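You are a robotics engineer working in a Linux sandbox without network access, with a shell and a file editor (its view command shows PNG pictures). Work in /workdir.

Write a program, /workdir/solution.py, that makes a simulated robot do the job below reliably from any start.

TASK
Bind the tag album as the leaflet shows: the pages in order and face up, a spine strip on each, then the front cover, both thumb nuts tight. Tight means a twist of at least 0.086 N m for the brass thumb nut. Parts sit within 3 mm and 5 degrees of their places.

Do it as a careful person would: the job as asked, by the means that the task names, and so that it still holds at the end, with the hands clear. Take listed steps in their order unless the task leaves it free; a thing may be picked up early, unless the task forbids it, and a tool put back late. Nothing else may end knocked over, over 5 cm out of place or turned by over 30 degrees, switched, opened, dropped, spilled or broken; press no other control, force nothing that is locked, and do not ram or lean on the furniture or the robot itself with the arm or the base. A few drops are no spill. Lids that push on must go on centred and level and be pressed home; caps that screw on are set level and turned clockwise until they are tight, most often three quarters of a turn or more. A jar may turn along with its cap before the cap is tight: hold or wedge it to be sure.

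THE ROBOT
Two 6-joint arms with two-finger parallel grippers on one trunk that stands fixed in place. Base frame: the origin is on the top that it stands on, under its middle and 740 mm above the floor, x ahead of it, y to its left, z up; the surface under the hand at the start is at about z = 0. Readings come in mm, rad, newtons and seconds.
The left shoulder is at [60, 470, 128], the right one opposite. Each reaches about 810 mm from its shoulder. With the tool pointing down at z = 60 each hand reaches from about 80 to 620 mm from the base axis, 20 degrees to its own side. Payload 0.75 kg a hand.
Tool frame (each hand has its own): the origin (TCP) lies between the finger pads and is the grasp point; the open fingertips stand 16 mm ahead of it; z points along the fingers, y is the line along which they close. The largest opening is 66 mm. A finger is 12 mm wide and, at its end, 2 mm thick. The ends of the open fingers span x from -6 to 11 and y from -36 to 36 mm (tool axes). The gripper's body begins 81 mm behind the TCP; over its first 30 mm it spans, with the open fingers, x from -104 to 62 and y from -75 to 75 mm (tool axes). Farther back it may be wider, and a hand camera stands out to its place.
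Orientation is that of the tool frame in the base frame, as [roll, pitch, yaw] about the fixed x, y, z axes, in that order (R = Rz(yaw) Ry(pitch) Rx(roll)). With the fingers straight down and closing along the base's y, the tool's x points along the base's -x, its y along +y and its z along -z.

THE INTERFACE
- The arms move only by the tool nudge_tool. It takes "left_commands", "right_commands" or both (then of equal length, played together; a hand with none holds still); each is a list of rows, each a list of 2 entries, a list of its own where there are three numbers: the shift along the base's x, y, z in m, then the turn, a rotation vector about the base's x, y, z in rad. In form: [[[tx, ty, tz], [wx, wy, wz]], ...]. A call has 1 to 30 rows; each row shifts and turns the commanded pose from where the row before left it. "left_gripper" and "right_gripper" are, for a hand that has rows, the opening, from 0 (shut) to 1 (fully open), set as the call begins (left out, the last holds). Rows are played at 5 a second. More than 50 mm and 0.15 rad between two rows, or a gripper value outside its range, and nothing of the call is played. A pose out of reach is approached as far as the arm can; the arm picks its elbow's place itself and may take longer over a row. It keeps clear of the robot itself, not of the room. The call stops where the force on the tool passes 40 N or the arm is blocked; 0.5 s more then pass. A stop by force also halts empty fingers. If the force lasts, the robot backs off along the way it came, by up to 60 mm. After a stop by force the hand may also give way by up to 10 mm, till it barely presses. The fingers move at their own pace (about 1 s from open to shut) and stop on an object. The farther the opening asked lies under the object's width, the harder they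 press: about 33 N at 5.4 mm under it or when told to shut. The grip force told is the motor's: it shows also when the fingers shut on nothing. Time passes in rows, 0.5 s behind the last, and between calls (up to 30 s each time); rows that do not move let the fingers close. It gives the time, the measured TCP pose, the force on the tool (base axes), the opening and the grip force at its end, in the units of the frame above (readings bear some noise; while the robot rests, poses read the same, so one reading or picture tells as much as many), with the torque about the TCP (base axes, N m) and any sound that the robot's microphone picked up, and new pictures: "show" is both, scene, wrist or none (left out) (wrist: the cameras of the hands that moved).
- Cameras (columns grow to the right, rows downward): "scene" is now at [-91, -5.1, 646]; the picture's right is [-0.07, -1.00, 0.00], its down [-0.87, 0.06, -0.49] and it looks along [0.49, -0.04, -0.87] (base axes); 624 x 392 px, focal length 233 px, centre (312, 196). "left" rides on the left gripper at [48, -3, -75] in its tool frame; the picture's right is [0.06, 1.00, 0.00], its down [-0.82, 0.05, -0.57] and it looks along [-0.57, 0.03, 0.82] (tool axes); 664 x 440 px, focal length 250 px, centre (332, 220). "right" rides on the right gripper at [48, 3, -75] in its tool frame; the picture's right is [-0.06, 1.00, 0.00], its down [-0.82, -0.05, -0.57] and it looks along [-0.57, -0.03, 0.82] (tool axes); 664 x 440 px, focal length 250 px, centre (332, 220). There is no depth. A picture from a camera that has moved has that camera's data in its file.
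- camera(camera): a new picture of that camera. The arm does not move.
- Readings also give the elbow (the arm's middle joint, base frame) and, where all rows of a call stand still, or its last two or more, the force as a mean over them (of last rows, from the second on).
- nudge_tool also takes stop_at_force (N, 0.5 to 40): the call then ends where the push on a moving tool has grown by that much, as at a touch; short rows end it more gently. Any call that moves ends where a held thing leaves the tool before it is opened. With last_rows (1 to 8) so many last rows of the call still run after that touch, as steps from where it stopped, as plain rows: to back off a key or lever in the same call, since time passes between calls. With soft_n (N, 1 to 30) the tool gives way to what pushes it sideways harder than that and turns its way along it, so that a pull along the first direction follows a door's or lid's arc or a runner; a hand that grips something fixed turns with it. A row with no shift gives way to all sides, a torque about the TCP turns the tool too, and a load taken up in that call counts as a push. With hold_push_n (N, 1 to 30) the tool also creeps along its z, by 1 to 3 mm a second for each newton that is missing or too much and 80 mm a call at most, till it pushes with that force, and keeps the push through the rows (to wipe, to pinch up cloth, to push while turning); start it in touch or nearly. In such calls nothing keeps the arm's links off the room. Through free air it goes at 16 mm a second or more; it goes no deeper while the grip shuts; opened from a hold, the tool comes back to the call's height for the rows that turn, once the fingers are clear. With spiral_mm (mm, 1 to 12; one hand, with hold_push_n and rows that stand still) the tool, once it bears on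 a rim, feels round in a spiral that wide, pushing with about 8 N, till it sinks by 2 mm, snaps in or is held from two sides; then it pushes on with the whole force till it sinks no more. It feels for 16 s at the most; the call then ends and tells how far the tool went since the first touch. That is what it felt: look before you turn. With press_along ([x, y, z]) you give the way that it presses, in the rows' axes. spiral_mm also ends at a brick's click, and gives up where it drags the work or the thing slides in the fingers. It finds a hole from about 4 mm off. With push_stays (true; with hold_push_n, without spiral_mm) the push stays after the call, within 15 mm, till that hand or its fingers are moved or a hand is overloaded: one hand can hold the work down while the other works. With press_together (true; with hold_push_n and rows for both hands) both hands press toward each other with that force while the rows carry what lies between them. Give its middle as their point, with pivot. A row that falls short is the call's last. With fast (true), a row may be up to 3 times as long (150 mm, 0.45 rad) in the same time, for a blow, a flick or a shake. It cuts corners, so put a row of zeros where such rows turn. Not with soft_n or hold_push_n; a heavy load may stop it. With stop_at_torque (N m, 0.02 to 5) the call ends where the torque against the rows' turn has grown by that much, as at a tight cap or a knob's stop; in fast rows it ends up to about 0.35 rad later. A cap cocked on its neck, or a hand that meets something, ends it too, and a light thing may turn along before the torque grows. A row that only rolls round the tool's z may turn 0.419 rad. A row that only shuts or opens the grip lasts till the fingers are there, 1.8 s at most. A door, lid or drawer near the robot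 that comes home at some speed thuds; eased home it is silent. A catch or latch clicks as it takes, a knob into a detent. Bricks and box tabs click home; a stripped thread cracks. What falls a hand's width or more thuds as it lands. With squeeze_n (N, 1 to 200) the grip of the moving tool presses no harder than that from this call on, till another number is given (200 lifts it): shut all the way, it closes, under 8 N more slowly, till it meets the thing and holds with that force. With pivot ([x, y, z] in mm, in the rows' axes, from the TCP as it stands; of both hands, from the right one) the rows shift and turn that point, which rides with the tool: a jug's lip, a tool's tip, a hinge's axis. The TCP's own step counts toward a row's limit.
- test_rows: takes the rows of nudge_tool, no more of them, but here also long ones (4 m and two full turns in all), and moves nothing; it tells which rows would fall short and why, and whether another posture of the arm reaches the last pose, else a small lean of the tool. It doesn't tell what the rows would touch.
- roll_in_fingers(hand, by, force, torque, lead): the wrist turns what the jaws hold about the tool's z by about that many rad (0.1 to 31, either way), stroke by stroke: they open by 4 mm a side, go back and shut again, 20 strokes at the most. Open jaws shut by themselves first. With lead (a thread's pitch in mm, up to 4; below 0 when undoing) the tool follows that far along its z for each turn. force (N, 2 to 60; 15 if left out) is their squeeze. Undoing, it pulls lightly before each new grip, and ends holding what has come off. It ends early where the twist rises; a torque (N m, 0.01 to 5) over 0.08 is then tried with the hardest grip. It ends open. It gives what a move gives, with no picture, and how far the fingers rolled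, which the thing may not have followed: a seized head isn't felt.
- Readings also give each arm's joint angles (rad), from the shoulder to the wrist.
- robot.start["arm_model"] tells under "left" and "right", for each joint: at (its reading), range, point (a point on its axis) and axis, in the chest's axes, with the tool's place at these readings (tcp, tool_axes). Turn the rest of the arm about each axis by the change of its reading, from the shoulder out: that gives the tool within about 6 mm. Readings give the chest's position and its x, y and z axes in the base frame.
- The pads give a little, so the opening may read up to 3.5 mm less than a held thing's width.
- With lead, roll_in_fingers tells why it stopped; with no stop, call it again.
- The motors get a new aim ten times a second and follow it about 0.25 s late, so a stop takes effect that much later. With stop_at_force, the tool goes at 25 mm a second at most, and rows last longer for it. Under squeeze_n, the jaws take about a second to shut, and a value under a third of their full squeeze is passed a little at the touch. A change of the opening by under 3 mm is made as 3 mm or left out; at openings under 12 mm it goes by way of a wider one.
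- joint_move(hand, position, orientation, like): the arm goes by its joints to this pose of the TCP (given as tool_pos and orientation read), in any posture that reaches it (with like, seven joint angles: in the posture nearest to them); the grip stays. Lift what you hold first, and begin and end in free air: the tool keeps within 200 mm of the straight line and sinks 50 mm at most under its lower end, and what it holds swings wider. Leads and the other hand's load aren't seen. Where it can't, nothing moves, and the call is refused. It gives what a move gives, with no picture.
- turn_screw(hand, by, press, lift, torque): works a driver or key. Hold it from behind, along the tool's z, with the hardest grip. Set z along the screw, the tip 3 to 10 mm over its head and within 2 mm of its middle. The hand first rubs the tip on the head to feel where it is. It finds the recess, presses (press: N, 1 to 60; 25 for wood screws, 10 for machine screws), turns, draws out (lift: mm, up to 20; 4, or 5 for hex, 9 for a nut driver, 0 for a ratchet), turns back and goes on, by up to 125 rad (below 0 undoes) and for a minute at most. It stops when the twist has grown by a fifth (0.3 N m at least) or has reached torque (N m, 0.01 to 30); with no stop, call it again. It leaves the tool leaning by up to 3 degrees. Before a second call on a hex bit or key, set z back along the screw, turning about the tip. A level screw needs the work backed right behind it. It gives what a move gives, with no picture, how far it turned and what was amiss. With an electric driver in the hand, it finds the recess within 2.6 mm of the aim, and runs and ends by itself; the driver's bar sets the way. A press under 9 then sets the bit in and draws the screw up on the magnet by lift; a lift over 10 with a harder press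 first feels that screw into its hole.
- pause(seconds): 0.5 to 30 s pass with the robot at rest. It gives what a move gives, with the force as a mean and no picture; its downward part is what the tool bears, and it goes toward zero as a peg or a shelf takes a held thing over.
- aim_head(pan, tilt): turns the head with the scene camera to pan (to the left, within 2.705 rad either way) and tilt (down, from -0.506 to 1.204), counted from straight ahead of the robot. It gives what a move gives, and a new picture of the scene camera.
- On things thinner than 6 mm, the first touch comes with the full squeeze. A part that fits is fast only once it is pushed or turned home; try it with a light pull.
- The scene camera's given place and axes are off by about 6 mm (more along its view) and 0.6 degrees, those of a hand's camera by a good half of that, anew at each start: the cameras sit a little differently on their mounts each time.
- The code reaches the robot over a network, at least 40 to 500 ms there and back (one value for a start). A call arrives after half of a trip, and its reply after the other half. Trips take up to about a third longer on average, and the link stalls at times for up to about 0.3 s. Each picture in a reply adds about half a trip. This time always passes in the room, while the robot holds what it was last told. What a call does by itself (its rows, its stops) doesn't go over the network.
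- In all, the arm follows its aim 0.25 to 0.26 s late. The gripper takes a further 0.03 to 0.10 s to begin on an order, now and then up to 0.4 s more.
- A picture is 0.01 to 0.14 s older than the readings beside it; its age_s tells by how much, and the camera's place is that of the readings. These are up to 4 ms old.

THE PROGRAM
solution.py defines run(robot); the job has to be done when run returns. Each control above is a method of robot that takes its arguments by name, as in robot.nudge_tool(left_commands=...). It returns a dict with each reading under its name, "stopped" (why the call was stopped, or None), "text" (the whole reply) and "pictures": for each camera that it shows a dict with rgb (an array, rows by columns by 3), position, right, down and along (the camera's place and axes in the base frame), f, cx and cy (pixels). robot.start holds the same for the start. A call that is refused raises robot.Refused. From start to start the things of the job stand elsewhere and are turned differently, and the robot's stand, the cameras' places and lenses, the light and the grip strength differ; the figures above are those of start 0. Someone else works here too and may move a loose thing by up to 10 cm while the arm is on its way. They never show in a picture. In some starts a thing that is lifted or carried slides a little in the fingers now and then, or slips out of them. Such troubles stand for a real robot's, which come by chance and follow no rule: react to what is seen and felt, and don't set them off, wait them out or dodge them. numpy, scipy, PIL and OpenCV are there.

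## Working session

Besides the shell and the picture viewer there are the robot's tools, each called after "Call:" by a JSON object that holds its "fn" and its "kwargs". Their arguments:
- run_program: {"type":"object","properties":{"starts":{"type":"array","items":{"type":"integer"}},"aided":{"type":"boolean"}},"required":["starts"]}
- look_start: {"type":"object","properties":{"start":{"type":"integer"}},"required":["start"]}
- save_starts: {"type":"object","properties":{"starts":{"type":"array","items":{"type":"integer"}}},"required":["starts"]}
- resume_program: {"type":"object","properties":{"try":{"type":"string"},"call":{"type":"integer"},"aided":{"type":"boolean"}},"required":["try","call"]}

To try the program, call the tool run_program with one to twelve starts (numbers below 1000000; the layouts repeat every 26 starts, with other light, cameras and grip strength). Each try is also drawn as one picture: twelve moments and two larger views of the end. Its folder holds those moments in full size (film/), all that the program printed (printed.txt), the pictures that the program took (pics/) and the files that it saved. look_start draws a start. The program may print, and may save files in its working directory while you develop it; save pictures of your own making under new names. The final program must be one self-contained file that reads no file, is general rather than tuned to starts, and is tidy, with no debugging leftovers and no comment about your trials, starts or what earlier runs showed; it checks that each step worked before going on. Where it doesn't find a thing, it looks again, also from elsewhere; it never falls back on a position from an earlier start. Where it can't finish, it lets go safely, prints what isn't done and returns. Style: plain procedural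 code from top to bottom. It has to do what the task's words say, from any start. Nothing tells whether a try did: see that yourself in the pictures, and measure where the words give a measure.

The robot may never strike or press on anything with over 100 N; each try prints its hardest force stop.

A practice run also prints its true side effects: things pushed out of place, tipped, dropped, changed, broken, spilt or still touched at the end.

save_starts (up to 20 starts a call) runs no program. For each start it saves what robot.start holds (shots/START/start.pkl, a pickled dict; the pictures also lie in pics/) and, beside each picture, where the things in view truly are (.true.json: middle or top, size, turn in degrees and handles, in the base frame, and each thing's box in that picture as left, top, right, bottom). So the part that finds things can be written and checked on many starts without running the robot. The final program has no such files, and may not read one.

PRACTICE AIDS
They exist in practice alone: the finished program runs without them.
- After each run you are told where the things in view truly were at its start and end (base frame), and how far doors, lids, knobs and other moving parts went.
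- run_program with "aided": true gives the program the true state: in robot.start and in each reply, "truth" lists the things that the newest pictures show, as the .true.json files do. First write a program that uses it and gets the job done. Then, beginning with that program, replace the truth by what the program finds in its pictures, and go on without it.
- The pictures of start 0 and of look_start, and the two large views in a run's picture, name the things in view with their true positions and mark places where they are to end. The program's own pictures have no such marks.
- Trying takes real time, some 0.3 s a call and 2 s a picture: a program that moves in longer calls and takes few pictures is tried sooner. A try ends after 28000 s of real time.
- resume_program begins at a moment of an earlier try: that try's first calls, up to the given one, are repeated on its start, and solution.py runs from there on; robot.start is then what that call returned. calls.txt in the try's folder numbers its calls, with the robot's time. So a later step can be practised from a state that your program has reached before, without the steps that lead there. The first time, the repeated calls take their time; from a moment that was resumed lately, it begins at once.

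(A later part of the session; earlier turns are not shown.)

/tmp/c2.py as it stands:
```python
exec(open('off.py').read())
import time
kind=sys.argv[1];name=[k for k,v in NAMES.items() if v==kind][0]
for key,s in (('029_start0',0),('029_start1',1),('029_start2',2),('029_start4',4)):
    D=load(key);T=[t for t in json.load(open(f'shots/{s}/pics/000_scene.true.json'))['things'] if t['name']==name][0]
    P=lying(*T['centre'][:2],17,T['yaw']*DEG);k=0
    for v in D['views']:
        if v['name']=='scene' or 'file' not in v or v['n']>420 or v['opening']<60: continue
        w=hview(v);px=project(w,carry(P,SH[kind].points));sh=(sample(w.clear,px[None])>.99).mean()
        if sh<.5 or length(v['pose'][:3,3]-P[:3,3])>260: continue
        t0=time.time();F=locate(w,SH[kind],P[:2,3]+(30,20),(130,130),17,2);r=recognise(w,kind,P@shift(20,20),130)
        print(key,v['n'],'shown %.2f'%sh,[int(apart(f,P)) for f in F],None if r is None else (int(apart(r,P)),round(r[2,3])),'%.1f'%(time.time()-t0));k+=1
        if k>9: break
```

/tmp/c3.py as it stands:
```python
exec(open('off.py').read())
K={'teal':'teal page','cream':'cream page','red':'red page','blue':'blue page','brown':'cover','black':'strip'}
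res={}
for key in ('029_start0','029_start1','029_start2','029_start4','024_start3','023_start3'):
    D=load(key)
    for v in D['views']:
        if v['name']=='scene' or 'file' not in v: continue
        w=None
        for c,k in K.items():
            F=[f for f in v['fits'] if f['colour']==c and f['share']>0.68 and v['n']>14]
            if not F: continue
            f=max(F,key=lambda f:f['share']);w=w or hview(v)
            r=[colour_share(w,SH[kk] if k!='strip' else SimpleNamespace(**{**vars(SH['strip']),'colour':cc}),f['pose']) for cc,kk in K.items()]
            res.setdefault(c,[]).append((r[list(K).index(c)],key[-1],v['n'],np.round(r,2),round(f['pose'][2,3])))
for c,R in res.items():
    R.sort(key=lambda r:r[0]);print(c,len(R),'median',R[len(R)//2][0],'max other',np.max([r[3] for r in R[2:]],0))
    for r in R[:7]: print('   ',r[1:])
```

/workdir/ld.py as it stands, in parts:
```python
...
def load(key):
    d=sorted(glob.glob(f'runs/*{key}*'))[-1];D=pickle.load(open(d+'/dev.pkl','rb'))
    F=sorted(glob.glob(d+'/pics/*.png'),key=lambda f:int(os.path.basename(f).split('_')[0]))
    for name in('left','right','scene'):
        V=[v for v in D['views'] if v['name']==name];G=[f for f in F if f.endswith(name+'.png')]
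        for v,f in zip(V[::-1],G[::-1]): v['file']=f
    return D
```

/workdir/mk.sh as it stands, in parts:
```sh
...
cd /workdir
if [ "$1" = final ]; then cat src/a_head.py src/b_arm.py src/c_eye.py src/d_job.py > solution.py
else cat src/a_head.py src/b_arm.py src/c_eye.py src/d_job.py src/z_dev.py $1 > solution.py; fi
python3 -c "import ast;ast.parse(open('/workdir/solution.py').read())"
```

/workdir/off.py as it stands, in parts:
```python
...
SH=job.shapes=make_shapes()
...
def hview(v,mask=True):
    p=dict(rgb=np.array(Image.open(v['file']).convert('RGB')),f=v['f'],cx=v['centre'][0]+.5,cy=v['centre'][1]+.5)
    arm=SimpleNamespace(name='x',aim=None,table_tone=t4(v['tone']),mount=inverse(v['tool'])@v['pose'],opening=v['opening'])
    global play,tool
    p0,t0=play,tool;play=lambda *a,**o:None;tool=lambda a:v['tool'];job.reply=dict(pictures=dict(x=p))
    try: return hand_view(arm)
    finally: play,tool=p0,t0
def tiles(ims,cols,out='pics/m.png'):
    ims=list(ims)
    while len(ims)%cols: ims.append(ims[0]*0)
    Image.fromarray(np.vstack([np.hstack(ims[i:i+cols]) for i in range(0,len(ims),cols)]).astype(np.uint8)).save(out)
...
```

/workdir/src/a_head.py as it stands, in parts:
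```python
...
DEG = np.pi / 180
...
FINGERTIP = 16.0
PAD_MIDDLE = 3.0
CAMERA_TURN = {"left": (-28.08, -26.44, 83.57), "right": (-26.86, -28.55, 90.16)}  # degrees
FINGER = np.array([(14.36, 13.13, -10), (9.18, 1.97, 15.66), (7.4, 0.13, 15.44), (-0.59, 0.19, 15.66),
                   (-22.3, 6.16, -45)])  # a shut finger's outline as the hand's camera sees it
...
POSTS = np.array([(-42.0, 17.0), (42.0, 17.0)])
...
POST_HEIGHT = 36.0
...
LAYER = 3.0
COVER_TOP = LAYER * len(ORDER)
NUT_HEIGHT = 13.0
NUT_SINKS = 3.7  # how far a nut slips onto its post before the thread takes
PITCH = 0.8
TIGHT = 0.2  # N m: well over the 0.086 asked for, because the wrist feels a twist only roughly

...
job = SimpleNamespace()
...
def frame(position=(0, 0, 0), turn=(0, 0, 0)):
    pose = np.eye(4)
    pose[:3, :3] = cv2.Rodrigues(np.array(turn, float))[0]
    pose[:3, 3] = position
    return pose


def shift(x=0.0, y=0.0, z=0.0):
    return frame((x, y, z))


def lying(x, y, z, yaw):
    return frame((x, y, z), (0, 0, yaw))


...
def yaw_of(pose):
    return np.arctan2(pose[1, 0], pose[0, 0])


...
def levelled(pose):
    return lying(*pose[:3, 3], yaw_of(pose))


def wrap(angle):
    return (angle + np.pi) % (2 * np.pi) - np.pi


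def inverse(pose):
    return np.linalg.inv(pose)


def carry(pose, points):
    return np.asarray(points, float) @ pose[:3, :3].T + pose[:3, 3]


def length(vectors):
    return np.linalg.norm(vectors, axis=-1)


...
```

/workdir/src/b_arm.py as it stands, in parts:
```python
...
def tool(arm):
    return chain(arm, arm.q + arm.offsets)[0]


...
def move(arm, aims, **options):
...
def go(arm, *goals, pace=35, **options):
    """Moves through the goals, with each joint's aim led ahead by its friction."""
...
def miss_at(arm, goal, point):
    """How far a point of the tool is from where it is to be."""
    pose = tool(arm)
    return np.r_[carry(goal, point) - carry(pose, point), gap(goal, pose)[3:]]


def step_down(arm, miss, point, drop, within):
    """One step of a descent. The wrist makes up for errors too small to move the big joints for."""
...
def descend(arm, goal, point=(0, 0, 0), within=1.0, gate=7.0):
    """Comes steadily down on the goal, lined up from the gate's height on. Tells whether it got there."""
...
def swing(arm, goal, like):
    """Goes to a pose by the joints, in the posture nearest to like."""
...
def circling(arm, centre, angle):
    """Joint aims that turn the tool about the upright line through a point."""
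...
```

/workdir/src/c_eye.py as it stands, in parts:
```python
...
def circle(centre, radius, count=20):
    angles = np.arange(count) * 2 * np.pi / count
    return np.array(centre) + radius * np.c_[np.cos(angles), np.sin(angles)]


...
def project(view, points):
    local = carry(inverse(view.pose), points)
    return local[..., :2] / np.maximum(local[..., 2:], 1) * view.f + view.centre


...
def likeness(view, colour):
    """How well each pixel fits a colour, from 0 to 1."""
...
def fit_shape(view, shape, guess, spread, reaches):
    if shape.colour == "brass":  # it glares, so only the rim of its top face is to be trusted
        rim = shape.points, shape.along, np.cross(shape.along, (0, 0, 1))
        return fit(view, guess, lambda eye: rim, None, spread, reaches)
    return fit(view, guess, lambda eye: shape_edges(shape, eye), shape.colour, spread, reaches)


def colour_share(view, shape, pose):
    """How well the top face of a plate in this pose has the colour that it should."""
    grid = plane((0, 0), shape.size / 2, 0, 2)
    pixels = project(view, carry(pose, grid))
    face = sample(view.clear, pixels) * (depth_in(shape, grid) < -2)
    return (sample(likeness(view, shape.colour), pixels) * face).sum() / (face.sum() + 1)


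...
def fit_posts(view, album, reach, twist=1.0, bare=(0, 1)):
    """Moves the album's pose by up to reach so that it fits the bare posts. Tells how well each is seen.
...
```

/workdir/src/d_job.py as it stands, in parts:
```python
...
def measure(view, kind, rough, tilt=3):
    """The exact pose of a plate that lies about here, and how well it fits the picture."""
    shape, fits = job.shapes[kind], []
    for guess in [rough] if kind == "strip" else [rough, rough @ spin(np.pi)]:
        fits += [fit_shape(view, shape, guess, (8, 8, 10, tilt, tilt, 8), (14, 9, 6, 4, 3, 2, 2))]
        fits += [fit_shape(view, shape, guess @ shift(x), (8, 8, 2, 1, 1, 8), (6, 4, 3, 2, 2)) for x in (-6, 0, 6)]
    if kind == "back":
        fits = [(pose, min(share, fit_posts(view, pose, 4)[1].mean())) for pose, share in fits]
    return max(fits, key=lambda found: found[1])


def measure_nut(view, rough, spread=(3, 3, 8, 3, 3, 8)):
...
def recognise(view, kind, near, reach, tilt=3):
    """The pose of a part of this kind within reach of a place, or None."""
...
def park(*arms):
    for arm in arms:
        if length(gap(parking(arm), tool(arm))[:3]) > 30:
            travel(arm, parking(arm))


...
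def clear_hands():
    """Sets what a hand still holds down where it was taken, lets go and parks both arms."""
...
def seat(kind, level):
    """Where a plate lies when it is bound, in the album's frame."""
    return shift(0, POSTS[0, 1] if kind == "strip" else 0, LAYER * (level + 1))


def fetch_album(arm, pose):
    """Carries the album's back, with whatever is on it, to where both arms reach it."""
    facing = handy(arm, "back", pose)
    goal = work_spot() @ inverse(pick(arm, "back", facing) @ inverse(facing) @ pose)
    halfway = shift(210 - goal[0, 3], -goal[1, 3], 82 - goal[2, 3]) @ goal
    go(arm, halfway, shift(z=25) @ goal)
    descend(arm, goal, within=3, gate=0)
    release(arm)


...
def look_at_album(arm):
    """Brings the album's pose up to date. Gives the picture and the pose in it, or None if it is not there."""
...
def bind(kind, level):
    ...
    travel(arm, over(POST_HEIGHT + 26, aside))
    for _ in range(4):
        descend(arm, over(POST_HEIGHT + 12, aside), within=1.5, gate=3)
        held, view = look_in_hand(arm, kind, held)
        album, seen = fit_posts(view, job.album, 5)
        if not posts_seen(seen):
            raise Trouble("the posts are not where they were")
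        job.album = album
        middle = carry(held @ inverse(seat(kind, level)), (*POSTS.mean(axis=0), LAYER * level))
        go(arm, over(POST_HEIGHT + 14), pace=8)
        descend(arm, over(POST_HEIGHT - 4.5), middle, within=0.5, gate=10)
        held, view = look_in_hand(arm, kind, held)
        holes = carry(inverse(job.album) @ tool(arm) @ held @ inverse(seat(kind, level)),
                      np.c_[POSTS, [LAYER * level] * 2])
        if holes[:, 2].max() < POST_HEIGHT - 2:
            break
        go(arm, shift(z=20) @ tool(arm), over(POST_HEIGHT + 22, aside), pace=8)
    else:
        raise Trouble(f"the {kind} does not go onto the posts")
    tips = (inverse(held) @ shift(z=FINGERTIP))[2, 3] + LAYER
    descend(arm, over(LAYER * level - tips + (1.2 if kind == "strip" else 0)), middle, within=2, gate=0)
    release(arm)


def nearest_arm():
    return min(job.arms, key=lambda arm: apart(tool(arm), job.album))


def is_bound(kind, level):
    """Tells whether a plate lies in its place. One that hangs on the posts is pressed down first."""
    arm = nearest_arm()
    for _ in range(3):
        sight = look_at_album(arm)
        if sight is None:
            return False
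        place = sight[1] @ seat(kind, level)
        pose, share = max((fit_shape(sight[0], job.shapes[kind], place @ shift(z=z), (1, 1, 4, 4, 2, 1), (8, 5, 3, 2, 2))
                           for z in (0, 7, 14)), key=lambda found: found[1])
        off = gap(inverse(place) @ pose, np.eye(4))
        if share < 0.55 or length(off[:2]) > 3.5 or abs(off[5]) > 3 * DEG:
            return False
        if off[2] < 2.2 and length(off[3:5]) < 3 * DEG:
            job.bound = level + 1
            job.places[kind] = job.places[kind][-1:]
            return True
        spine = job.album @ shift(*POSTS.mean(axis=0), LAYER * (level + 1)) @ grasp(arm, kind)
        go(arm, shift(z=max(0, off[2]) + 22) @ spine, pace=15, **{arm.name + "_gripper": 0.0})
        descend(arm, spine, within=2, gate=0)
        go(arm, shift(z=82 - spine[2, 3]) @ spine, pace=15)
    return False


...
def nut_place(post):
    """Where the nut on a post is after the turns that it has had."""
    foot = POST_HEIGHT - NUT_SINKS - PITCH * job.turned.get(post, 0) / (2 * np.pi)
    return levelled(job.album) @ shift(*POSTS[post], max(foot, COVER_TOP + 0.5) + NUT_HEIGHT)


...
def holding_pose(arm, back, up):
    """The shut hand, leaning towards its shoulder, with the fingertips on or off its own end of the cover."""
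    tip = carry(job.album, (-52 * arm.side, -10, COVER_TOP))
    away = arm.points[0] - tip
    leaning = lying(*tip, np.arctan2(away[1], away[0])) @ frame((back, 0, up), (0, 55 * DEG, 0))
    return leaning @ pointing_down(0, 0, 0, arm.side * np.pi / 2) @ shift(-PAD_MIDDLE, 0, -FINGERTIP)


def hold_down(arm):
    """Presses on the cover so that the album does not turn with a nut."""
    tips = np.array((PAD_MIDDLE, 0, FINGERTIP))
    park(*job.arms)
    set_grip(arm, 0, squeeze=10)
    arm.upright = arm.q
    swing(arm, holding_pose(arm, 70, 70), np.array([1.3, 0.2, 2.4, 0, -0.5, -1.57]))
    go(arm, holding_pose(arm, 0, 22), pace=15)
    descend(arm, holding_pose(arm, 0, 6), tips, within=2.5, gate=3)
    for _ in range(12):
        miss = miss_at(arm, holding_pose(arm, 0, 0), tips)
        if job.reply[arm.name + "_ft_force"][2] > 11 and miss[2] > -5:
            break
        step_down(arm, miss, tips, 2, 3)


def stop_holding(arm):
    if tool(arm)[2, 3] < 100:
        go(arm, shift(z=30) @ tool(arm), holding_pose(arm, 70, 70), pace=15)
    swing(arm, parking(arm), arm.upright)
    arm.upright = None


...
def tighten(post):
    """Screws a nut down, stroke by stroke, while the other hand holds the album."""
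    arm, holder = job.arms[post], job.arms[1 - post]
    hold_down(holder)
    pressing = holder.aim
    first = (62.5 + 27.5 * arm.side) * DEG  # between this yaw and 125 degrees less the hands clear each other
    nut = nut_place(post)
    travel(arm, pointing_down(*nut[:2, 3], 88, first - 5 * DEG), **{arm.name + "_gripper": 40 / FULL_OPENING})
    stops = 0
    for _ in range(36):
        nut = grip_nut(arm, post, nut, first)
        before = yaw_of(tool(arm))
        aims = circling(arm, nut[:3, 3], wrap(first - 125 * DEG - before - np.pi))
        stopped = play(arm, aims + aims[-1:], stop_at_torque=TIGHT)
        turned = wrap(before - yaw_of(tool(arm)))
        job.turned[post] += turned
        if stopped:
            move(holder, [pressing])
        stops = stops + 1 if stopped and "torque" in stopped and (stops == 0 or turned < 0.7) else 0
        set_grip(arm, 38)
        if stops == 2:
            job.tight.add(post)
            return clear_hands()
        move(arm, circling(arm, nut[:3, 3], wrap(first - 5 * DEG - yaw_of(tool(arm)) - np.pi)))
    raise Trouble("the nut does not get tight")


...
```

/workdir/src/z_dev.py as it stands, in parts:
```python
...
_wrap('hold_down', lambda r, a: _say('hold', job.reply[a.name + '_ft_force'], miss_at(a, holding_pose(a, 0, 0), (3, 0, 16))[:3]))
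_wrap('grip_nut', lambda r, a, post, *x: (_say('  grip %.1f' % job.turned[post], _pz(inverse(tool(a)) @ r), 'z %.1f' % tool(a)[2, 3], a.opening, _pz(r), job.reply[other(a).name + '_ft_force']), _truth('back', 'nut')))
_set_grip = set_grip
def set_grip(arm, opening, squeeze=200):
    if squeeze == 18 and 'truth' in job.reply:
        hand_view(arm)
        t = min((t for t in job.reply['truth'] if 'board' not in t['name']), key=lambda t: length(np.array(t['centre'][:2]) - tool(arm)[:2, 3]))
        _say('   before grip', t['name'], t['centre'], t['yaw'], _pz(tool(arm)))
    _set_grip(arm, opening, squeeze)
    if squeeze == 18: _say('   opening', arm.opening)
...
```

```bash
cd /workdir && awk '/== tighten \[1\]/{p=1} p' runs/029_start2/dev.txt | grep -v "  nut\|measure\| fit \|descend True" | cut -c1-190 | head -150
```

```text
[667] == tighten [1]
[684] hold [-1.0, 1.6, 14.1] [ 0.67  2.34 -1.55]
[701]   grip 0.0 (2.7 -0.0 5.7 | -179.94 0.10 -60.04) z 60.0 23.5 (173.4 -41.6 54.3 | 0.00 0.00 -91.04) [-0.6, -0.4, 12.5]
[701]    truth album back  [161.0, 1.0, 22.0] -91.0 0 [0.0, 45.0]
[701]    truth brass thumb [177.0, -42.0, 48.0] -76.0 0 [41.0, 55.0]
[709]   grip 2.1 (3.8 -0.2 5.7 | 179.57 0.04 -59.78) z 59.8 23.5 (173.7 -41.5 54.1 | 0.00 0.00 -89.80) [-0.2, 0.5, 12.6]
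[709]    truth album back  [161.0, 1.0, 22.0] -91.0 0 [0.0, 45.0]
[709]    truth brass thumb [177.0, -41.0, 48.0] 165.0 0 [41.0, 54.0]
[717]   grip 4.2 (2.5 -0.2 7.1 | 179.88 -0.22 -60.00) z 60.9 23.5 (173.7 -41.2 53.8 | 0.00 0.00 -89.59) [-0.4, 1.3, 12.6]
[717]    truth album back  [161.0, 1.0, 22.0] -91.0 0 [0.0, 45.0]
[717]    truth brass thumb [177.0, -41.0, 48.0] 45.0 0 [41.0, 54.0]
[727]   grip 6.3 (2.9 0.1 7.4 | 179.51 -0.07 -60.12) z 61.0 23.5 (174.0 -40.8 53.5 | 0.00 0.00 -89.06) [-1.1, 1.2, 13.3]
[727]    truth album back  [161.0, 1.0, 22.0] -91.0 0 [0.0, 45.0]
[727]    truth brass thumb [177.0, -41.0, 47.0] -74.0 0 [41.0, 54.0]
[735]   grip 8.3 (3.5 -0.2 5.8 | 179.36 -0.32 -59.87) z 59.1 23.5 (174.0 -41.1 53.3 | 0.00 0.00 -89.19) [0.0, 0.6, 12.6]
[735]    truth album back  [161.0, 1.0, 22.0] -91.0 0 [0.0, 45.0]
[735]    truth brass thumb [177.0, -41.0, 47.0] 166.0 0 [40.0, 54.0]
[744]   grip 10.4 (4.8 -0.0 6.5 | 179.45 -0.16 -60.29) z 59.6 23.5 (173.5 -41.0 53.0 | 0.00 0.00 -89.41) [0.5, 0.3, 13.8]
[744]    truth album back  [161.0, 1.0, 22.0] -91.0 0 [0.0, 45.0]
[744]    truth brass thumb [177.0, -41.0, 47.0] 46.0 0 [40.0, 53.0]
[756]   grip 12.5 (3.6 -0.1 5.1 | 179.87 -0.01 -60.80) z 57.8 23.5 (172.8 -41.1 52.7 | 0.00 0.00 -89.30) [0.2, 0.7, 12.4]
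[756]    truth album back  [161.0, 1.0, 22.0] -92.0 0 [0.0, 45.0]
[756]    truth brass thumb [176.0, -41.0, 46.0] -74.0 0 [40.0, 53.0]
[765]   grip 14.6 (1.4 -0.3 6.9 | 179.60 -0.25 -60.30) z 59.4 23.5 (173.5 -41.0 52.5 | 0.00 0.00 -89.11) [-0.3, -0.2, 13.6]
[765]    truth album back  [161.0, 2.0, 22.0] -92.0 0 [0.0, 45.0]
[765]    truth brass thumb [177.0, -41.0, 46.0] 166.0 0 [40.0, 53.0]
[776]   grip 16.7 (4.4 -0.2 6.7 | 179.63 0.12 -60.57) z 59.0 23.5 (173.6 -40.7 52.2 | 0.00 0.00 -88.72) [1.1, 1.7, 12.9]
[776]    truth album back  [161.0, 2.0, 22.0] -91.0 0 [0.0, 45.0]
[776]    truth brass thumb [177.0, -41.0, 46.0] 46.0 0 [39.0, 52.0]
[783]   grip 18.8 (2.6 0.0 4.6 | 179.80 -0.37 -60.30) z 56.5 23.5 (173.7 -40.7 51.9 | 0.00 0.00 -89.28) [-0.3, 0.4, 13.4]
[783]    truth album back  [161.0, 2.0, 22.0] -91.0 0 [0.0, 45.0]
[783]    truth brass thumb [177.0, -41.0, 46.0] -74.0 0 [39.0, 52.0]
[798]   grip 20.8 (1.7 0.1 6.4 | 179.95 -0.35 -59.54) z 58.0 23.5 (173.3 -40.6 51.7 | 0.00 0.00 -88.44) [0.8, -0.6, 13.3]
[798]    truth album back  [161.0, 2.0, 22.0] -91.0 0 [0.0, 45.0]
[798]    truth brass thumb [177.0, -41.0, 45.0] 167.0 0 [39.0, 52.0]
[809]   grip 23.0 (3.9 0.0 6.2 | 179.52 -0.28 -59.42) z 57.7 23.5 (173.8 -40.6 51.4 | 0.00 0.00 -89.87) [0.7, 1.1, 13.3]
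[809]    truth album back  [161.0, 2.0, 22.0] -91.0 0 [0.0, 45.0]
[809]    truth brass thumb [177.0, -41.0, 45.0] 45.0 0 [39.0, 52.0]
[819]   grip 25.1 (3.5 -0.1 7.1 | 179.51 -0.06 -59.83) z 58.3 23.5 (173.7 -40.8 51.1 | 0.00 0.00 -89.74) [1.1, 0.0, 12.3]
[819]    truth album back  [161.0, 2.0, 22.0] -91.0 0 [0.0, 45.0]
[819]    truth brass thumb [177.0, -41.0, 45.0] -75.0 0 [38.0, 51.0]
[831]   grip 27.1 (4.1 0.0 6.2 | 179.89 -0.21 -60.55) z 57.0 23.5 (173.7 -40.5 50.9 | 0.00 0.00 -89.43) [0.6, 0.2, 13.2]
[831]    truth album back  [161.0, 2.0, 22.0] -91.0 0 [0.0, 45.0]
[831]    truth brass thumb [177.0, -41.0, 45.0] 166.0 0 [38.0, 51.0]
[840]   grip 29.2 (2.8 -0.1 6.4 | 179.51 -0.41 -59.77) z 57.1 23.5 (174.4 -40.4 50.6 | 0.00 0.00 -89.52) [0.3, 0.0, 13.1]
[840]    truth album back  [162.0, 2.0, 22.0] -91.0 0 [0.0, 45.0]
[840]    truth brass thumb [178.0, -40.0, 44.0] 45.0 0 [38.0, 51.0]
[850]   grip 31.3 (4.0 0.1 6.7 | 179.80 0.10 -59.97) z 57.0 23.5 (174.2 -40.1 50.3 | 0.00 0.00 -90.01) [0.0, 0.0, 13.8]
[850]    truth album back  [162.0, 2.0, 22.0] -91.0 0 [0.0, 45.0]
[850]    truth brass thumb [178.0, -40.0, 44.0] -75.0 0 [37.0, 51.0]
[861]   grip 33.4 (2.7 -0.1 6.6 | 179.61 -0.12 -59.80) z 56.7 23.5 (174.4 -40.4 50.1 | 0.00 0.00 -89.61) [-0.1, -0.3, 13.2]
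[861]    truth album back  [162.0, 2.0, 22.0] -91.0 0 [0.0, 45.0]
[861]    truth brass thumb [178.0, -40.0, 44.0] 165.0 0 [37.0, 50.0]
[869]   grip 35.5 (2.6 -0.2 6.4 | 179.94 -0.12 -60.02) z 56.2 23.5 (174.3 -40.4 49.8 | 0.00 0.00 -89.79) [0.4, 0.2, 12.8]
[869]    truth album back  [161.0, 2.0, 22.0] -91.0 0 [0.0, 45.0]
[869]    truth brass thumb [178.0, -40.0, 43.0] 45.0 0 [37.0, 50.0]
[877]   grip 37.6 (1.8 -0.0 6.0 | 179.76 -0.21 -60.27) z 55.6 23.5 (174.5 -40.1 49.5 | 0.00 0.00 -89.13) [-0.4, 1.5, 13.8]
[877]    truth album back  [162.0, 2.0, 22.0] -91.0 0 [0.0, 45.0]
[877]    truth brass thumb [178.0, -40.0, 43.0] -74.0 0 [37.0, 50.0]
[886]   grip 38.5 (3.0 -0.5 5.4 | 179.60 -0.12 -86.50) z 55.0 23.5 (173.4 -40.1 49.5 | 0.00 0.00 -80.89) [1.1, -2.3, 6.9]
[886]    truth album back  [161.0, 2.0, 22.0] -92.0 0 [0.0, 45.0]
[886]    truth brass thumb [177.0, -40.0, 43.0] -126.0 0 [37.0, 50.0]
[895]   grip 40.3 (3.9 0.4 5.2 | -179.69 0.36 -60.55) z 54.7 23.5 (172.7 -39.7 49.5 | 0.00 0.00 -87.13) [0.2, 0.4, 7.6]
[895]    truth album back  [161.0, 3.0, 22.0] -92.0 0 [0.0, 45.0]
[895]    truth brass thumb [176.0, -40.0, 43.0] -132.0 0 [37.0, 50.0]
[907]   grip 42.1 (1.9 -0.1 7.2 | -179.84 0.18 -89.58) z 56.7 23.5 (178.3 -31.1 49.5 | 0.00 0.00 -84.95) [0.2, 1.8, 7.7]
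[907]    truth album back  [163.0, 10.0, 22.0] -87.0 0 [0.0, 45.0]
[907]    truth brass thumb [182.0, -31.0, 43.0] -130.0 0 [37.0, 50.0]
[917]   grip 43.8 (4.5 -0.1 7.1 | -179.42 -0.05 -60.58) z 56.6 23.5 (177.9 -32.0 49.5 | 0.00 0.00 -88.69) [0.0, 0.0, 7.5]
[917]    truth album back  [162.0, 9.0, 22.0] -88.0 0 [0.0, 45.0]
[917]    truth brass thumb [181.0, -32.0, 43.0] -134.0 0 [37.0, 50.0]
[929]   grip 45.3 (2.8 -0.3 6.2 | -179.79 0.09 -59.46) z 55.8 23.5 (178.6 -27.3 49.5 | 0.00 0.00 -88.83) [0.3, 0.5, 7.9]
[929]    truth album back  [162.0, 14.0, 22.0] -86.0 0 [0.0, 45.0]
[929]    truth brass thumb [182.0, -27.0, 43.0] -134.0 0 [37.0, 50.0]
[939]   grip 47.1 (4.1 -0.1 6.0 | -179.61 0.23 -59.94) z 55.6 23.5 (178.3 -27.2 49.5 | 0.00 0.00 -91.91) [0.9, 0.1, 9.4]
[939]    truth album back  [162.0, 14.0, 22.0] -86.0 0 [0.0, 45.0]
[939]    truth brass thumb [182.0, -27.0, 43.0] -137.0 0 [37.0, 50.0]
[950]   grip 48.8 (2.8 0.1 5.0 | -179.66 0.20 -59.77) z 54.5 23.5 (185.3 -18.2 49.5 | 0.00 0.00 -89.00) [-0.6, 0.1, 7.6]
[950]    truth album back  [166.0, 21.0, 22.0] -81.0 0 [0.0, 45.0]
[950]    truth brass thumb [189.0, -18.0, 43.0] -134.0 0 [37.0, 50.0]
[960]   grip 50.0 (4.0 -0.1 6.9 | -179.57 0.21 -59.98) z 56.4 23.5 (185.1 -18.4 49.5 | 0.00 0.00 -92.57) [0.3, 1.0, 8.5]
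[960]    truth album back  [166.0, 21.0, 22.0] -81.0 0 [0.0, 45.0]
[960]    truth brass thumb [189.0, -18.0, 43.0] -138.0 0 [37.0, 50.0]
[971]   grip 51.8 (3.2 -0.3 7.0 | 179.98 -0.08 -59.55) z 56.5 23.5 (192.0 -8.7 49.5 | 0.00 0.00 -88.44) [0.0, 0.2, 7.8]
[971]    truth album back  [169.0, 28.0, 22.0] -75.0 0 [0.0, 45.0]
[971]    truth brass thumb [196.0, -9.0, 43.0] -134.0 0 [37.0, 50.0]
[981]   grip 54.0 (3.6 -0.3 6.4 | 179.76 -0.09 -59.77) z 55.9 23.5 (192.2 -7.8 49.5 | 0.00 0.00 -95.32) [-0.4, -0.2, 8.9]
[981]    truth album back  [169.0, 28.0, 22.0] -75.0 0 [0.0, 45.0]
[981]    truth brass thumb [196.0, -8.0, 43.0] -140.0 0 [37.0, 50.0]
[991]   grip 54.6 (2.6 -0.1 4.7 | -179.78 -0.07 -59.65) z 54.2 23.5 (191.5 -8.2 49.5 | 0.00 0.00 -97.22) [0.1, 0.1, 8.1]
[991]    truth album back  [168.0, 28.0, 22.0] -75.0 0 [0.0, 45.0]
[991]    truth brass thumb [195.0, -8.0, 43.0] -142.0 0 [37.0, 50.0]
[1002]   grip 56.1 (2.9 -0.0 6.8 | -179.46 0.06 -59.08) z 56.4 23.5 (191.8 -7.5 49.5 | 0.00 0.00 -101.69) [1.2, 0.6, 9.1]
[1002]    truth album back  [168.0, 29.0, 22.0] -75.0 0 [0.0, 45.0]
[1002]    truth brass thumb [195.0, -8.0, 43.0] -147.0 0 [37.0, 50.0]
[1012]   grip 56.8 (3.6 -0.3 5.7 | -179.71 0.12 -59.28) z 55.2 23.5 (191.4 -7.7 49.5 | 0.00 0.00 -103.27) [0.0, -0.4, 8.3]
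[1012]    truth album back  [168.0, 29.0, 22.0] -75.0 0 [0.0, 45.0]
[1012]    truth brass thumb [195.0, -8.0, 43.0] -148.0 0 [37.0, 50.0]
[1023]   grip 58.3 (4.5 0.1 6.1 | 179.88 0.01 -58.96) z 55.7 23.5 (191.2 -6.5 49.5 | 0.00 0.00 -105.81) [-0.9, 1.2, 7.6]
[1023]    truth album back  [168.0, 29.0, 22.0] -75.0 0 [0.0, 45.0]
[1023]    truth brass thumb [195.0, -7.0, 43.0] -151.0 0 [37.0, 50.0]
[1031]   grip 60.2 (3.1 0.0 5.2 | -179.24 0.22 -56.61) z 54.8 23.5 (191.1 -7.1 49.5 | 0.00 0.00 -110.63) [-0.3, 0.4, 7.7]
[1031]    truth album back  [167.0, 29.0, 22.0] -75.0 0 [0.0, 45.0]
[1031]    truth brass thumb [194.0, -8.0, 43.0] -156.0 0 [37.0, 50.0]
[1041]   grip 61.4 (2.9 -0.0 5.5 | -179.58 -0.14 -58.44) z 55.0 23.5 (190.4 -7.7 49.5 | 0.00 0.00 -112.93) [-0.5, -0.7, 7.2]
[1041]    truth album back  [167.0, 29.0, 23.0] -76.0 0 [0.0, 45.0]
[1041]    truth brass thumb [194.0, -8.0, 43.0] -158.0 0 [37.0, 50.0]
[1052]   grip 63.2 (4.2 -0.0 6.7 | 179.98 0.09 -29.81) z 56.3 23.5 (190.5 -8.0 49.5 | 0.00 0.00 -117.26) [-1.5, -0.4, 8.4]
[1052]    truth album back  [168.0, 29.0, 22.0] -76.0 0 [0.0, 45.0]
[1052]    truth brass thumb [194.0, -8.0, 43.0] -162.0 0 [37.0, 50.0]
[1055] tighten TROUBLE the nut does not get tight
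[1061] == regain_album []
[1075]    before grip album front cover [167.0, 28.0, 35.0] -77.0 (166.1 26.6 19.4 | -179.88 -0.26 104.39)
[1076]    opening 53.5
[1084] == regain_album []
[1091] CHECK (1,) False (154.6 -1.2 9.0 | 0.00 0.00 -90.40)
[1091] == tighten [1]
[1106] hold [0.0, 0.6, 11.4] [-0.89  2.33 -2.24]
[1123]   grip 65.3 (3.0 0.3 5.7 | 179.88 0.19 -60.10) z 55.3 23.5 (171.1 -43.0 49.5 | 0.00 0.00 -104.88) [0.0, 0.8, 11.0]
[1123]    truth album back  [158.0, -1.0, 22.0] -90.0 0 [0.0, 45.0]
[1123]    truth brass thumb [175.0, -43.0, 43.0] -180.0 0 [37.0, 50.0]
[1132]   grip 65.4 (3.0 -0.4 6.1 | 179.87 0.17 -58.03) z 55.7 23.5 (170.8 -43.4 49.5 | 0.00 0.00 -104.95) [0.9, -1.4, 5.2]
[1132]    truth album back  [158.0, -1.0, 23.0] -90.0 0 [0.0, 45.0]
[1132]    truth brass thumb [174.0, -43.0, 43.0] 180.0 0 [37.0, 50.0]
[1142]   grip 67.3 (2.5 -0.1 5.5 | -179.86 0.41 -59.01) z 55.1 23.5 (170.0 -43.1 49.5 | 0.00 0.00 -107.98) [0.5, -0.8, 5.5]
[1142]    truth album back  [157.0, -1.0, 22.0] -91.0 0 [0.0, 45.0]
[1142]    truth brass thumb [173.0, -43.0, 43.0] 177.0 0 [37.0, 50.0]
[1155]   grip 69.0 (2.3 0.3 5.8 | -179.59 -0.21 -60.36) z 55.3 23.5 (167.3 -43.6 49.5 | 0.00 0.00 -110.30) [0.6, -0.4, 4.8]
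[1155]    truth album back  [156.0, -1.0, 23.0] -93.0 0 [0.0, 45.0]
[1155]    truth brass thumb [171.0, -44.0, 43.0] 174.0 0 [37.0, 50.0]
[1166] CHECK (1,) True (151.7 -1.1 9.0 | 0.00 0.00 -93.57)
[1166] == set_nut [0]
[1181]    before grip brass thumb nut [297.0, -158.0, 13.0] -90.0 (296.1 -154.2 23.7 | -179.76 -0.12 -104.61)
[1182]    opening 23.5
[1188]   held nut (4.7 -0.0 3.6 | 178.17 -1.45 0.01) opening 23.5 grip 17.5
[1188]   posts [1.75 0.  ] [ 0.18 -0.73  0.  ] -0.00
[1204]   descend False z 57.9 [-0.25 -0.33 -2.34] [-0.45  0.07 -0.3 ] F [-0.3, 0.4, 0.8]
[1208] CHECK (0,) True (152.2 -0.2 9.0 | 0.00 0.00 -93.89)
[1208] == tighten [0]
[1212] hold_down TROUBLE the right hand cannot reach [133. -64.  67.]
[1212] tighten TROUBLE the right hand cannot reach [133. -64.  67.]
[1213] == regain_album []
[1220] CHECK (0,) False (152.5 0.3 9.0 | 0.00 0.00 -93.93)
[1220] == tighten [0]
[1223] hold_down TROUBLE the right hand cannot reach [134. -63.  67.]
[1223] tighten TROUBLE the right hand cannot reach [134. -63.  67.]
[1224] == regain_album []
[1228] CHECK (0,) False (152.6 0.9 9.0 | 0.00 0.00 -93.97)
[1228] == tighten [0]
[1231] hold_down TROUBLE the right hand cannot reach [134. -63.  67.]
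```

```bash
cd /workdir && awk '/== tighten \[1\]/{p=1} p' runs/029_start2/dev.txt | grep "nudge_tool\|SOUND" | cut -c1-260 | head -24; grep "held nut\|held cover" runs/029_start*/dev.txt | head -8; cat src/e4.py
```

```text
[878] nudge_tool {'stop_at_torque': 0.2} stopped in row 9 (right hand): the torque grew by the amount asked; the commanded pose is now the measured one 
[896] nudge_tool {'stop_at_torque': 0.2} stopped in row 14 (right hand): the held thing left the tool; the commanded pose is now the measured one 
[918] nudge_tool {'stop_at_torque': 0.2} stopped in row 12 (right hand): the held thing left the tool; the commanded pose is now the measured one 
[930] nudge_tool {'stop_at_torque': 0.2} stopped in row 15 (right hand): the torque grew by the amount asked; the commanded pose is now the measured one 
[940] nudge_tool {'stop_at_torque': 0.2} stopped in row 13 (right hand): the held thing left the tool; the commanded pose is now the measured one 
[951] nudge_tool {'stop_at_torque': 0.2} stopped in row 11 (right hand): the torque grew by the amount asked; the commanded pose is now the measured one 
[961] nudge_tool {'stop_at_torque': 0.2} stopped in row 13 (right hand): the held thing left the tool; the commanded pose is now the measured one 
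[982] nudge_tool {'stop_at_torque': 0.2} stopped in row 7 (right hand): the torque grew by the amount asked; the commanded pose is now the measured one 
[992] nudge_tool {'stop_at_torque': 0.2} stopped in row 13 (right hand): the torque grew by the amount asked; the commanded pose is now the measured one 
[1003] nudge_tool {'stop_at_torque': 0.2} stopped in row 7 (right hand): the torque grew by the amount asked; the commanded pose is now the measured one 
[1013] nudge_tool {'stop_at_torque': 0.2} stopped in row 12 (right hand): the torque grew by the amount asked; the commanded pose is now the measured one 
[1032] nudge_tool {'stop_at_torque': 0.2} stopped in row 11 (right hand): the torque grew by the amount asked; the commanded pose is now the measured one 
[1124] nudge_tool {'stop_at_torque': 0.2} stopped in row 3 (right hand): the torque grew by the amount asked; the commanded pose is now the measured one 
[1143] nudge_tool {'stop_at_torque': 0.2} stopped in row 14 (right hand): the torque grew by the amount asked; the commanded pose is now the measured one 
[1156] nudge_tool {'stop_at_torque': 0.2} stopped in row 7 (right hand): the torque grew by the amount asked; the commanded pose is now the measured one 
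runs/029_start0/dev.txt:[622]   held cover (4.3 -0.1 10.4 | 179.81 -0.67 -0.17) opening 53.1 grip 16.1
runs/029_start0/dev.txt:[634]   held cover (4.3 -0.1 10.5 | 179.71 -0.64 -0.19) opening 53.1 grip 16.4
runs/029_start0/dev.txt:[664]   held nut (4.0 -0.0 2.7 | 179.54 -1.83 -0.09) opening 23.6 grip 15.6
runs/029_start0/dev.txt:[927]   held nut (3.7 -0.0 2.4 | 179.10 -2.47 -0.05) opening 23.6 grip 16.4
runs/029_start2/dev.txt:[600]   held cover (4.0 -0.1 11.4 | 179.73 -0.47 0.07) opening 53.2 grip 17.5
runs/029_start2/dev.txt:[613]   held cover (4.1 -0.1 11.5 | 179.70 -0.56 0.06) opening 53.2 grip 17.4
runs/029_start2/dev.txt:[650]   held nut (3.6 -0.0 2.1 | 178.61 -1.54 -0.01) opening 23.5 grip 17.5
runs/029_start2/dev.txt:[1188]   held nut (4.7 -0.0 3.6 | 178.17 -1.45 0.01) opening 23.5 grip 17.5
def regrip2(arm, squeeze, x=3.0, z=54.3):
    nut = job.nut
    roll(arm, 0.8 - arm.q[5])
    for _ in range(3):
        v = hand_view(arm)
        nut = lying(*nut[:2, 3], 49.6, yaw_of(nut))
        nut, share = measure_nut(v, locate_bores(v, nut, 15)[0], (3, 3, 0.1, 0.5, 0.5, 8))
        yaw = yaw_of(tool(arm)) + np.pi
        yaw += (yaw_of(nut) - yaw + 15 * DEG) % (30 * DEG) - 15 * DEG
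        goal = pointing_down(*nut[:2, 3], z, yaw) @ shift(x=-x)
        miss = miss_at(arm, goal, (0, 0, 8))
        _say('   miss', miss[:3], miss[3:] / DEG)
        if length(miss[:2]) < 1.2 and abs(miss[2]) < 1.2 and abs(miss[5]) < 4 * DEG: break
        for _ in range(4):
            miss = miss_at(arm, goal, (0, 0, 8))
            if length(miss[:2]) < 0.8 and abs(miss[2]) < 0.8 and abs(miss[5]) < 3 * DEG: break
            step_down(arm, miss, np.array((0, 0, 8.)), -0.7 * miss[2] * (abs(miss[2]) > 0.8), 1.0)
    job.nut = nut
    set_grip(arm, 0, squeeze)

def rel():
    t = job.reply['truth']
    b = [x for x in t if 'back' in x['name']]; n = [x for x in t if 'nut' in x['name'] and x['centre'][2] > 30]
    return (n[0]['yaw'] - b[0]['yaw'], b[0]['yaw'], b[0]['centre'], n[0]['centre']) if b and n else None

def _go(robot):
    arm, holder = job.arms[1], job.arms[0]
    turned = job.turned
    T = 0.07
    press = holder.aim.copy()
    for k in range(14):
        regrip2(arm, 200)
        q0 = arm.q[5]
        for j in range(5):
            left = 0.5236 - (arm.q[5] - q0)
            if left < 0.06: break
            count = int(left / 0.03) + 1
            aims = [arm.aim + np.r_[np.zeros(5), left * (i + 1) / count] for i in range(count)]
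            stop = play(arm, aims, stop_at_torque=T)
            r = job.reply
            _say('%.2f T %.3f' % (turned + arm.q[5] - q0, T), bool(stop), r['right_moment'], r['right_ft_force'], r['left_ft_force'], arm.opening, _pz(tool(arm)))
            if stop:
                T += 0.03
                holder.aim = holder.q + holder.sag
                play(holder, [press, press])
                _say('   repress', job.reply['left_ft_force'])
            if arm.opening < 22: break
        turned += arm.q[5] - q0
        hand_view(arm); _say('   rel', rel())
        set_grip(arm, 36, 10)
        if T > 0.7 or abs(rel()[1] + 90) > 25: break
```

```bash
cd /workdir && python3 - <<'E'
s=open('src/d_job.py').read()
s=s.replace('''    if kind == "back":
        fits = [(pose, min(share, fit_posts(view, pose, 4)[1].mean())) for pose, share in fits]
    return max(fits, key=lambda found: found[1])
''','''    if kind == "back":
        fits = [(pose, min(share, fit_posts(view, pose, 4)[1].mean())) for pose, share in fits]
    pose, share = max(fits, key=lambda found: found[1])
    return pose, share * has_colour(view, shape, pose)
''')
s=s.replace('''        if share < 0.55 or length(off[:2]) > 3.5 or abs(off[5]) > 3 * DEG:
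            return False
        if off[2] < 2.2 and length(off[3:5]) < 3 * DEG:
''','''        if share < 0.55 or length(off[:2]) > 3.5 or abs(off[5]) > 3 * DEG or not has_colour(sight[0], shape, pose):
            return False
        hangs = holes_of(kind, inverse(sight[1]) @ pose)[:, 2].max() - LAYER * (level + 1)
        if hangs < 2.2:
''')
s=s.replace('''    arm = nearest_arm()
    for _ in range(3):
        sight = look_at_album(arm)''','''    arm, shape = nearest_arm(), job.shapes[kind]
    for _ in range(3):
        sight = look_at_album(arm)''')
s=s.replace('''max((fit_shape(sight[0], job.shapes[kind], place @ shift(z=z), (1, 1, 4, 4, 2, 1), (8, 5, 3, 2, 2))
''','''max((fit_shape(sight[0], shape, place @ shift(z=z), (1, 1, 4, 4, 2, 1), (8, 5, 3, 2, 2))
''')
s=s.replace("shift(z=max(0, off[2]) + 22) @ spine","shift(z=hangs + 22) @ spine")
s=s.replace('''def fetch_album(arm, pose):''','''def holes_of(kind, pose):
    """Where the two holes in the top face of a plate are."""
    return carry(pose @ inverse(seat(kind, -1)), np.c_[POSTS, (0, 0)])


def fetch_album(arm, pose):''')
s=s.replace('''        middle = carry(held @ inverse(seat(kind, level)), (*POSTS.mean(axis=0), LAYER * level))
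''','''        middle = holes_of(kind, held @ shift(z=-LAYER)).mean(axis=0)
''')
s=s.replace('''        holes = carry(inverse(job.album) @ tool(arm) @ held @ inverse(seat(kind, level)),
                      np.c_[POSTS, [LAYER * level] * 2])
        if holes[:, 2].max() < POST_HEIGHT - 2:
''','''        if holes_of(kind, inverse(job.album) @ tool(arm) @ held)[:, 2].max() < POST_HEIGHT + 1:
''')
a=s.index("def hold_down(arm):");b=s.index("def stop_holding")
s=s[:a]+'''def press_on_cover(arm):
    for _ in range(12):
        miss = miss_at(arm, holding_pose(arm, 0, 0), TIPS)
        if job.reply[arm.name + "_ft_force"][2] > 11 and miss[2] > -5:
            break
        step_down(arm, miss, TIPS, 2, 3)


def hold_down(arm):
    """Presses on the cover so that the album does not turn with a nut."""
    park(*job.arms)
    set_grip(arm, 0, squeeze=10)
    arm.upright = arm.q
    swing(arm, holding_pose(arm, 70, 70), np.array([1.3, 0.2, 2.4, 0, -0.5, -1.57]))
    go(arm, holding_pose(arm, 0, 22), pace=15)
    descend(arm, holding_pose(arm, 0, 6), TIPS, within=2.5, gate=3)
    press_on_cover(arm)


'''+s[b:]
s=s.replace("@ shift(-PAD_MIDDLE, 0, -FINGERTIP)","@ frame(-TIPS)")
s=s.replace("    pressing = holder.aim\n","")
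s=s.replace("    for _ in range(36):\n        nut = grip_nut","    for _ in range(28):\n        nut = grip_nut")
a=s.index("        turned = wrap(before - yaw_of(tool(arm)))");b=s.index("        move(arm, circling(arm, nut[:3, 3], wrap(first - 5")
s=s[:a]+'''        job.turned[post] += wrap(before - yaw_of(tool(arm)))
        set_grip(arm, 38)
        if stopped:
            stops += job.turned[post] * PITCH / (2 * np.pi) > NUT_TRAVEL
            if stops == 2:
                job.tight.add(post)
                return clear_hands()
            press_on_cover(holder)
'''+s[b:]
s=s.replace('''    foot = POST_HEIGHT - NUT_SINKS - PITCH * job.turned.get(post, 0) / (2 * np.pi)
    return levelled(job.album) @ shift(*POSTS[post], max(foot, COVER_TOP + 0.5) + NUT_HEIGHT)
''','''    foot = POST_HEIGHT - NUT_SINKS - min(job.screwed.get(post, 0), NUT_TRAVEL)
    return levelled(job.album) @ shift(*POSTS[post], foot + NUT_HEIGHT)
''')
s=s.replace("job.turned[post] += wrap(before - yaw_of(tool(arm)))","job.screwed[post] += PITCH * wrap(before - yaw_of(tool(arm))) / (2 * np.pi)")
s=s.replace("stops += job.turned[post] * PITCH / (2 * np.pi) > NUT_TRAVEL","stops += job.screwed[post] > NUT_TRAVEL")
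s=s.replace("job.turned","job.screwed")
open('src/d_job.py','w').write(s)
s=open('src/c_eye.py').read()
s=s.replace('''def colour_share(view, shape, pose):
    """How well the top face of a plate in this pose has the colour that it should."""''','''def has_colour(view, shape, pose):
    """Tells whether the top face of a plate in this pose has the colour that it should."""''')
s=s.replace("* face).sum() / (face.sum() + 1)","* face).sum() > 0.3 * face.sum()")
open('src/c_eye.py','w').write(s)
s=open('src/a_head.py').read()
s=s.replace("PAD_MIDDLE = 3.0\n","PAD_MIDDLE = 3.0\nTIPS = np.array((PAD_MIDDLE, 0, FINGERTIP))\n")
s=s.replace("PITCH = 0.8\nTIGHT = 0.2 ","NUT_TRAVEL = 4.8  # how far it is then screwed down to the cover\nPITCH = 0.8\nTIGHT = 0.16 ")
open('src/a_head.py','w').write(s)
s=open('src/z_dev.py').read()
s=s.replace("'  grip %.1f' % job.turned[post]","'  grip %.1f' % (job.screwed[post] / .8 * 6.283)")
open('src/z_dev.py','w').write(s)
E
./mk.sh; grep -n "def tighten" -A28 src/d_job.py; sed -i 's/colour_share/has_colour/' /tmp/c3.py; python3 /tmp/c2.py 'cream page' | grep -v "(., 1.)"
```

```text
531:def tighten(post):
532-    """Screws a nut down, stroke by stroke, while the other hand holds the album."""
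533-    arm, holder = job.arms[post], job.arms[1 - post]
534-    hold_down(holder)
535-    first = (62.5 + 27.5 * arm.side) * DEG  # between this yaw and 125 degrees less the hands clear each other
536-    nut = nut_place(post)
537-    travel(arm, pointing_down(*nut[:2, 3], 88, first - 5 * DEG), **{arm.name + "_gripper": 40 / FULL_OPENING})
538-    stops = 0
539-    for _ in range(28):
540-        nut = grip_nut(arm, post, nut, first)
541-        before = yaw_of(tool(arm))
542-        aims = circling(arm, nut[:3, 3], wrap(first - 125 * DEG - before - np.pi))
543-        stopped = play(arm, aims + aims[-1:], stop_at_torque=TIGHT)
544-        job.screwed[post] += PITCH * wrap(before - yaw_of(tool(arm))) / (2 * np.pi)
545-        set_grip(arm, 38)
546-        if stopped:
547-            stops += job.screwed[post] > NUT_TRAVEL
548-            if stops == 2:
549-                job.tight.add(post)
550-                return clear_hands()
551-            press_on_cover(holder)
552-        move(arm, circling(arm, nut[:3, 3], wrap(first - 5 * DEG - yaw_of(tool(arm)) - np.pi)))
553-    raise Trouble("the nut does not get tight")
554-
555-
556-def nut_is_tight(post):
557-    sight = look_at_album(job.arms[post])
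558-    nut = None if sight is None else see_nut(sight[0], nut_place(post))
559-    return post in job.tight and nut is not None and apart(nut, nut_place(post)) < 3.5
029_start1 189 shown 0.64 [90, 48, 111, 94, 56] (167, 21) 0.6
029_start1 215 shown 0.62 [30, 130] (29, 14) 0.4
029_start1 221 shown 0.72 [6, 117, 89, 123, 162] (170, 18) 0.4
029_start1 229 shown 0.59 [38, 146] None 0.6
029_start2 193 shown 0.65 [28, 112, 110] (33, 17) 0.4
029_start2 316 shown 0.58 [137, 24, 52, 110, 85] None 1.4
029_start4 251 shown 0.54 [75, 100, 55, 148, 85] None 1.2
029_start4 304 shown 0.55 [71, 95, 41, 148, 85] None 1.4
029_start4 356 shown 0.53 [62, 102, 148, 78, 89] None 1.4
```

```bash
cd /workdir && cat > /tmp/c4.py <<'E'
exec(open('off.py').read())
kind='cream page';ims=[]
D=load('029_start1');T=[t for t in json.load(open(f'shots/1/pics/000_scene.true.json'))['things'] if 'cream' in t['name']][0]
P=lying(*T['centre'][:2],17,T['yaw']*DEG)
for v in D['views']:
    if v['n'] not in (189,221,215): continue
    w=hview(v);r=recognise(w,kind,P@shift(20,20),130);im=w.rgb.copy()
    for p in project(w,carry(r,SH[kind].points)): cv2.circle(im,tuple(np.int32(p).tolist()),1,(0,255,0))
    ims+=[im,np.dstack([likeness(w,'cream')*255*w.clear]*3)]
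tiles([cv2.resize(i,None,fx=.7,fy=.7) for i in ims],2)
E
python3 /tmp/c4.py
```

```text
(no output)
```

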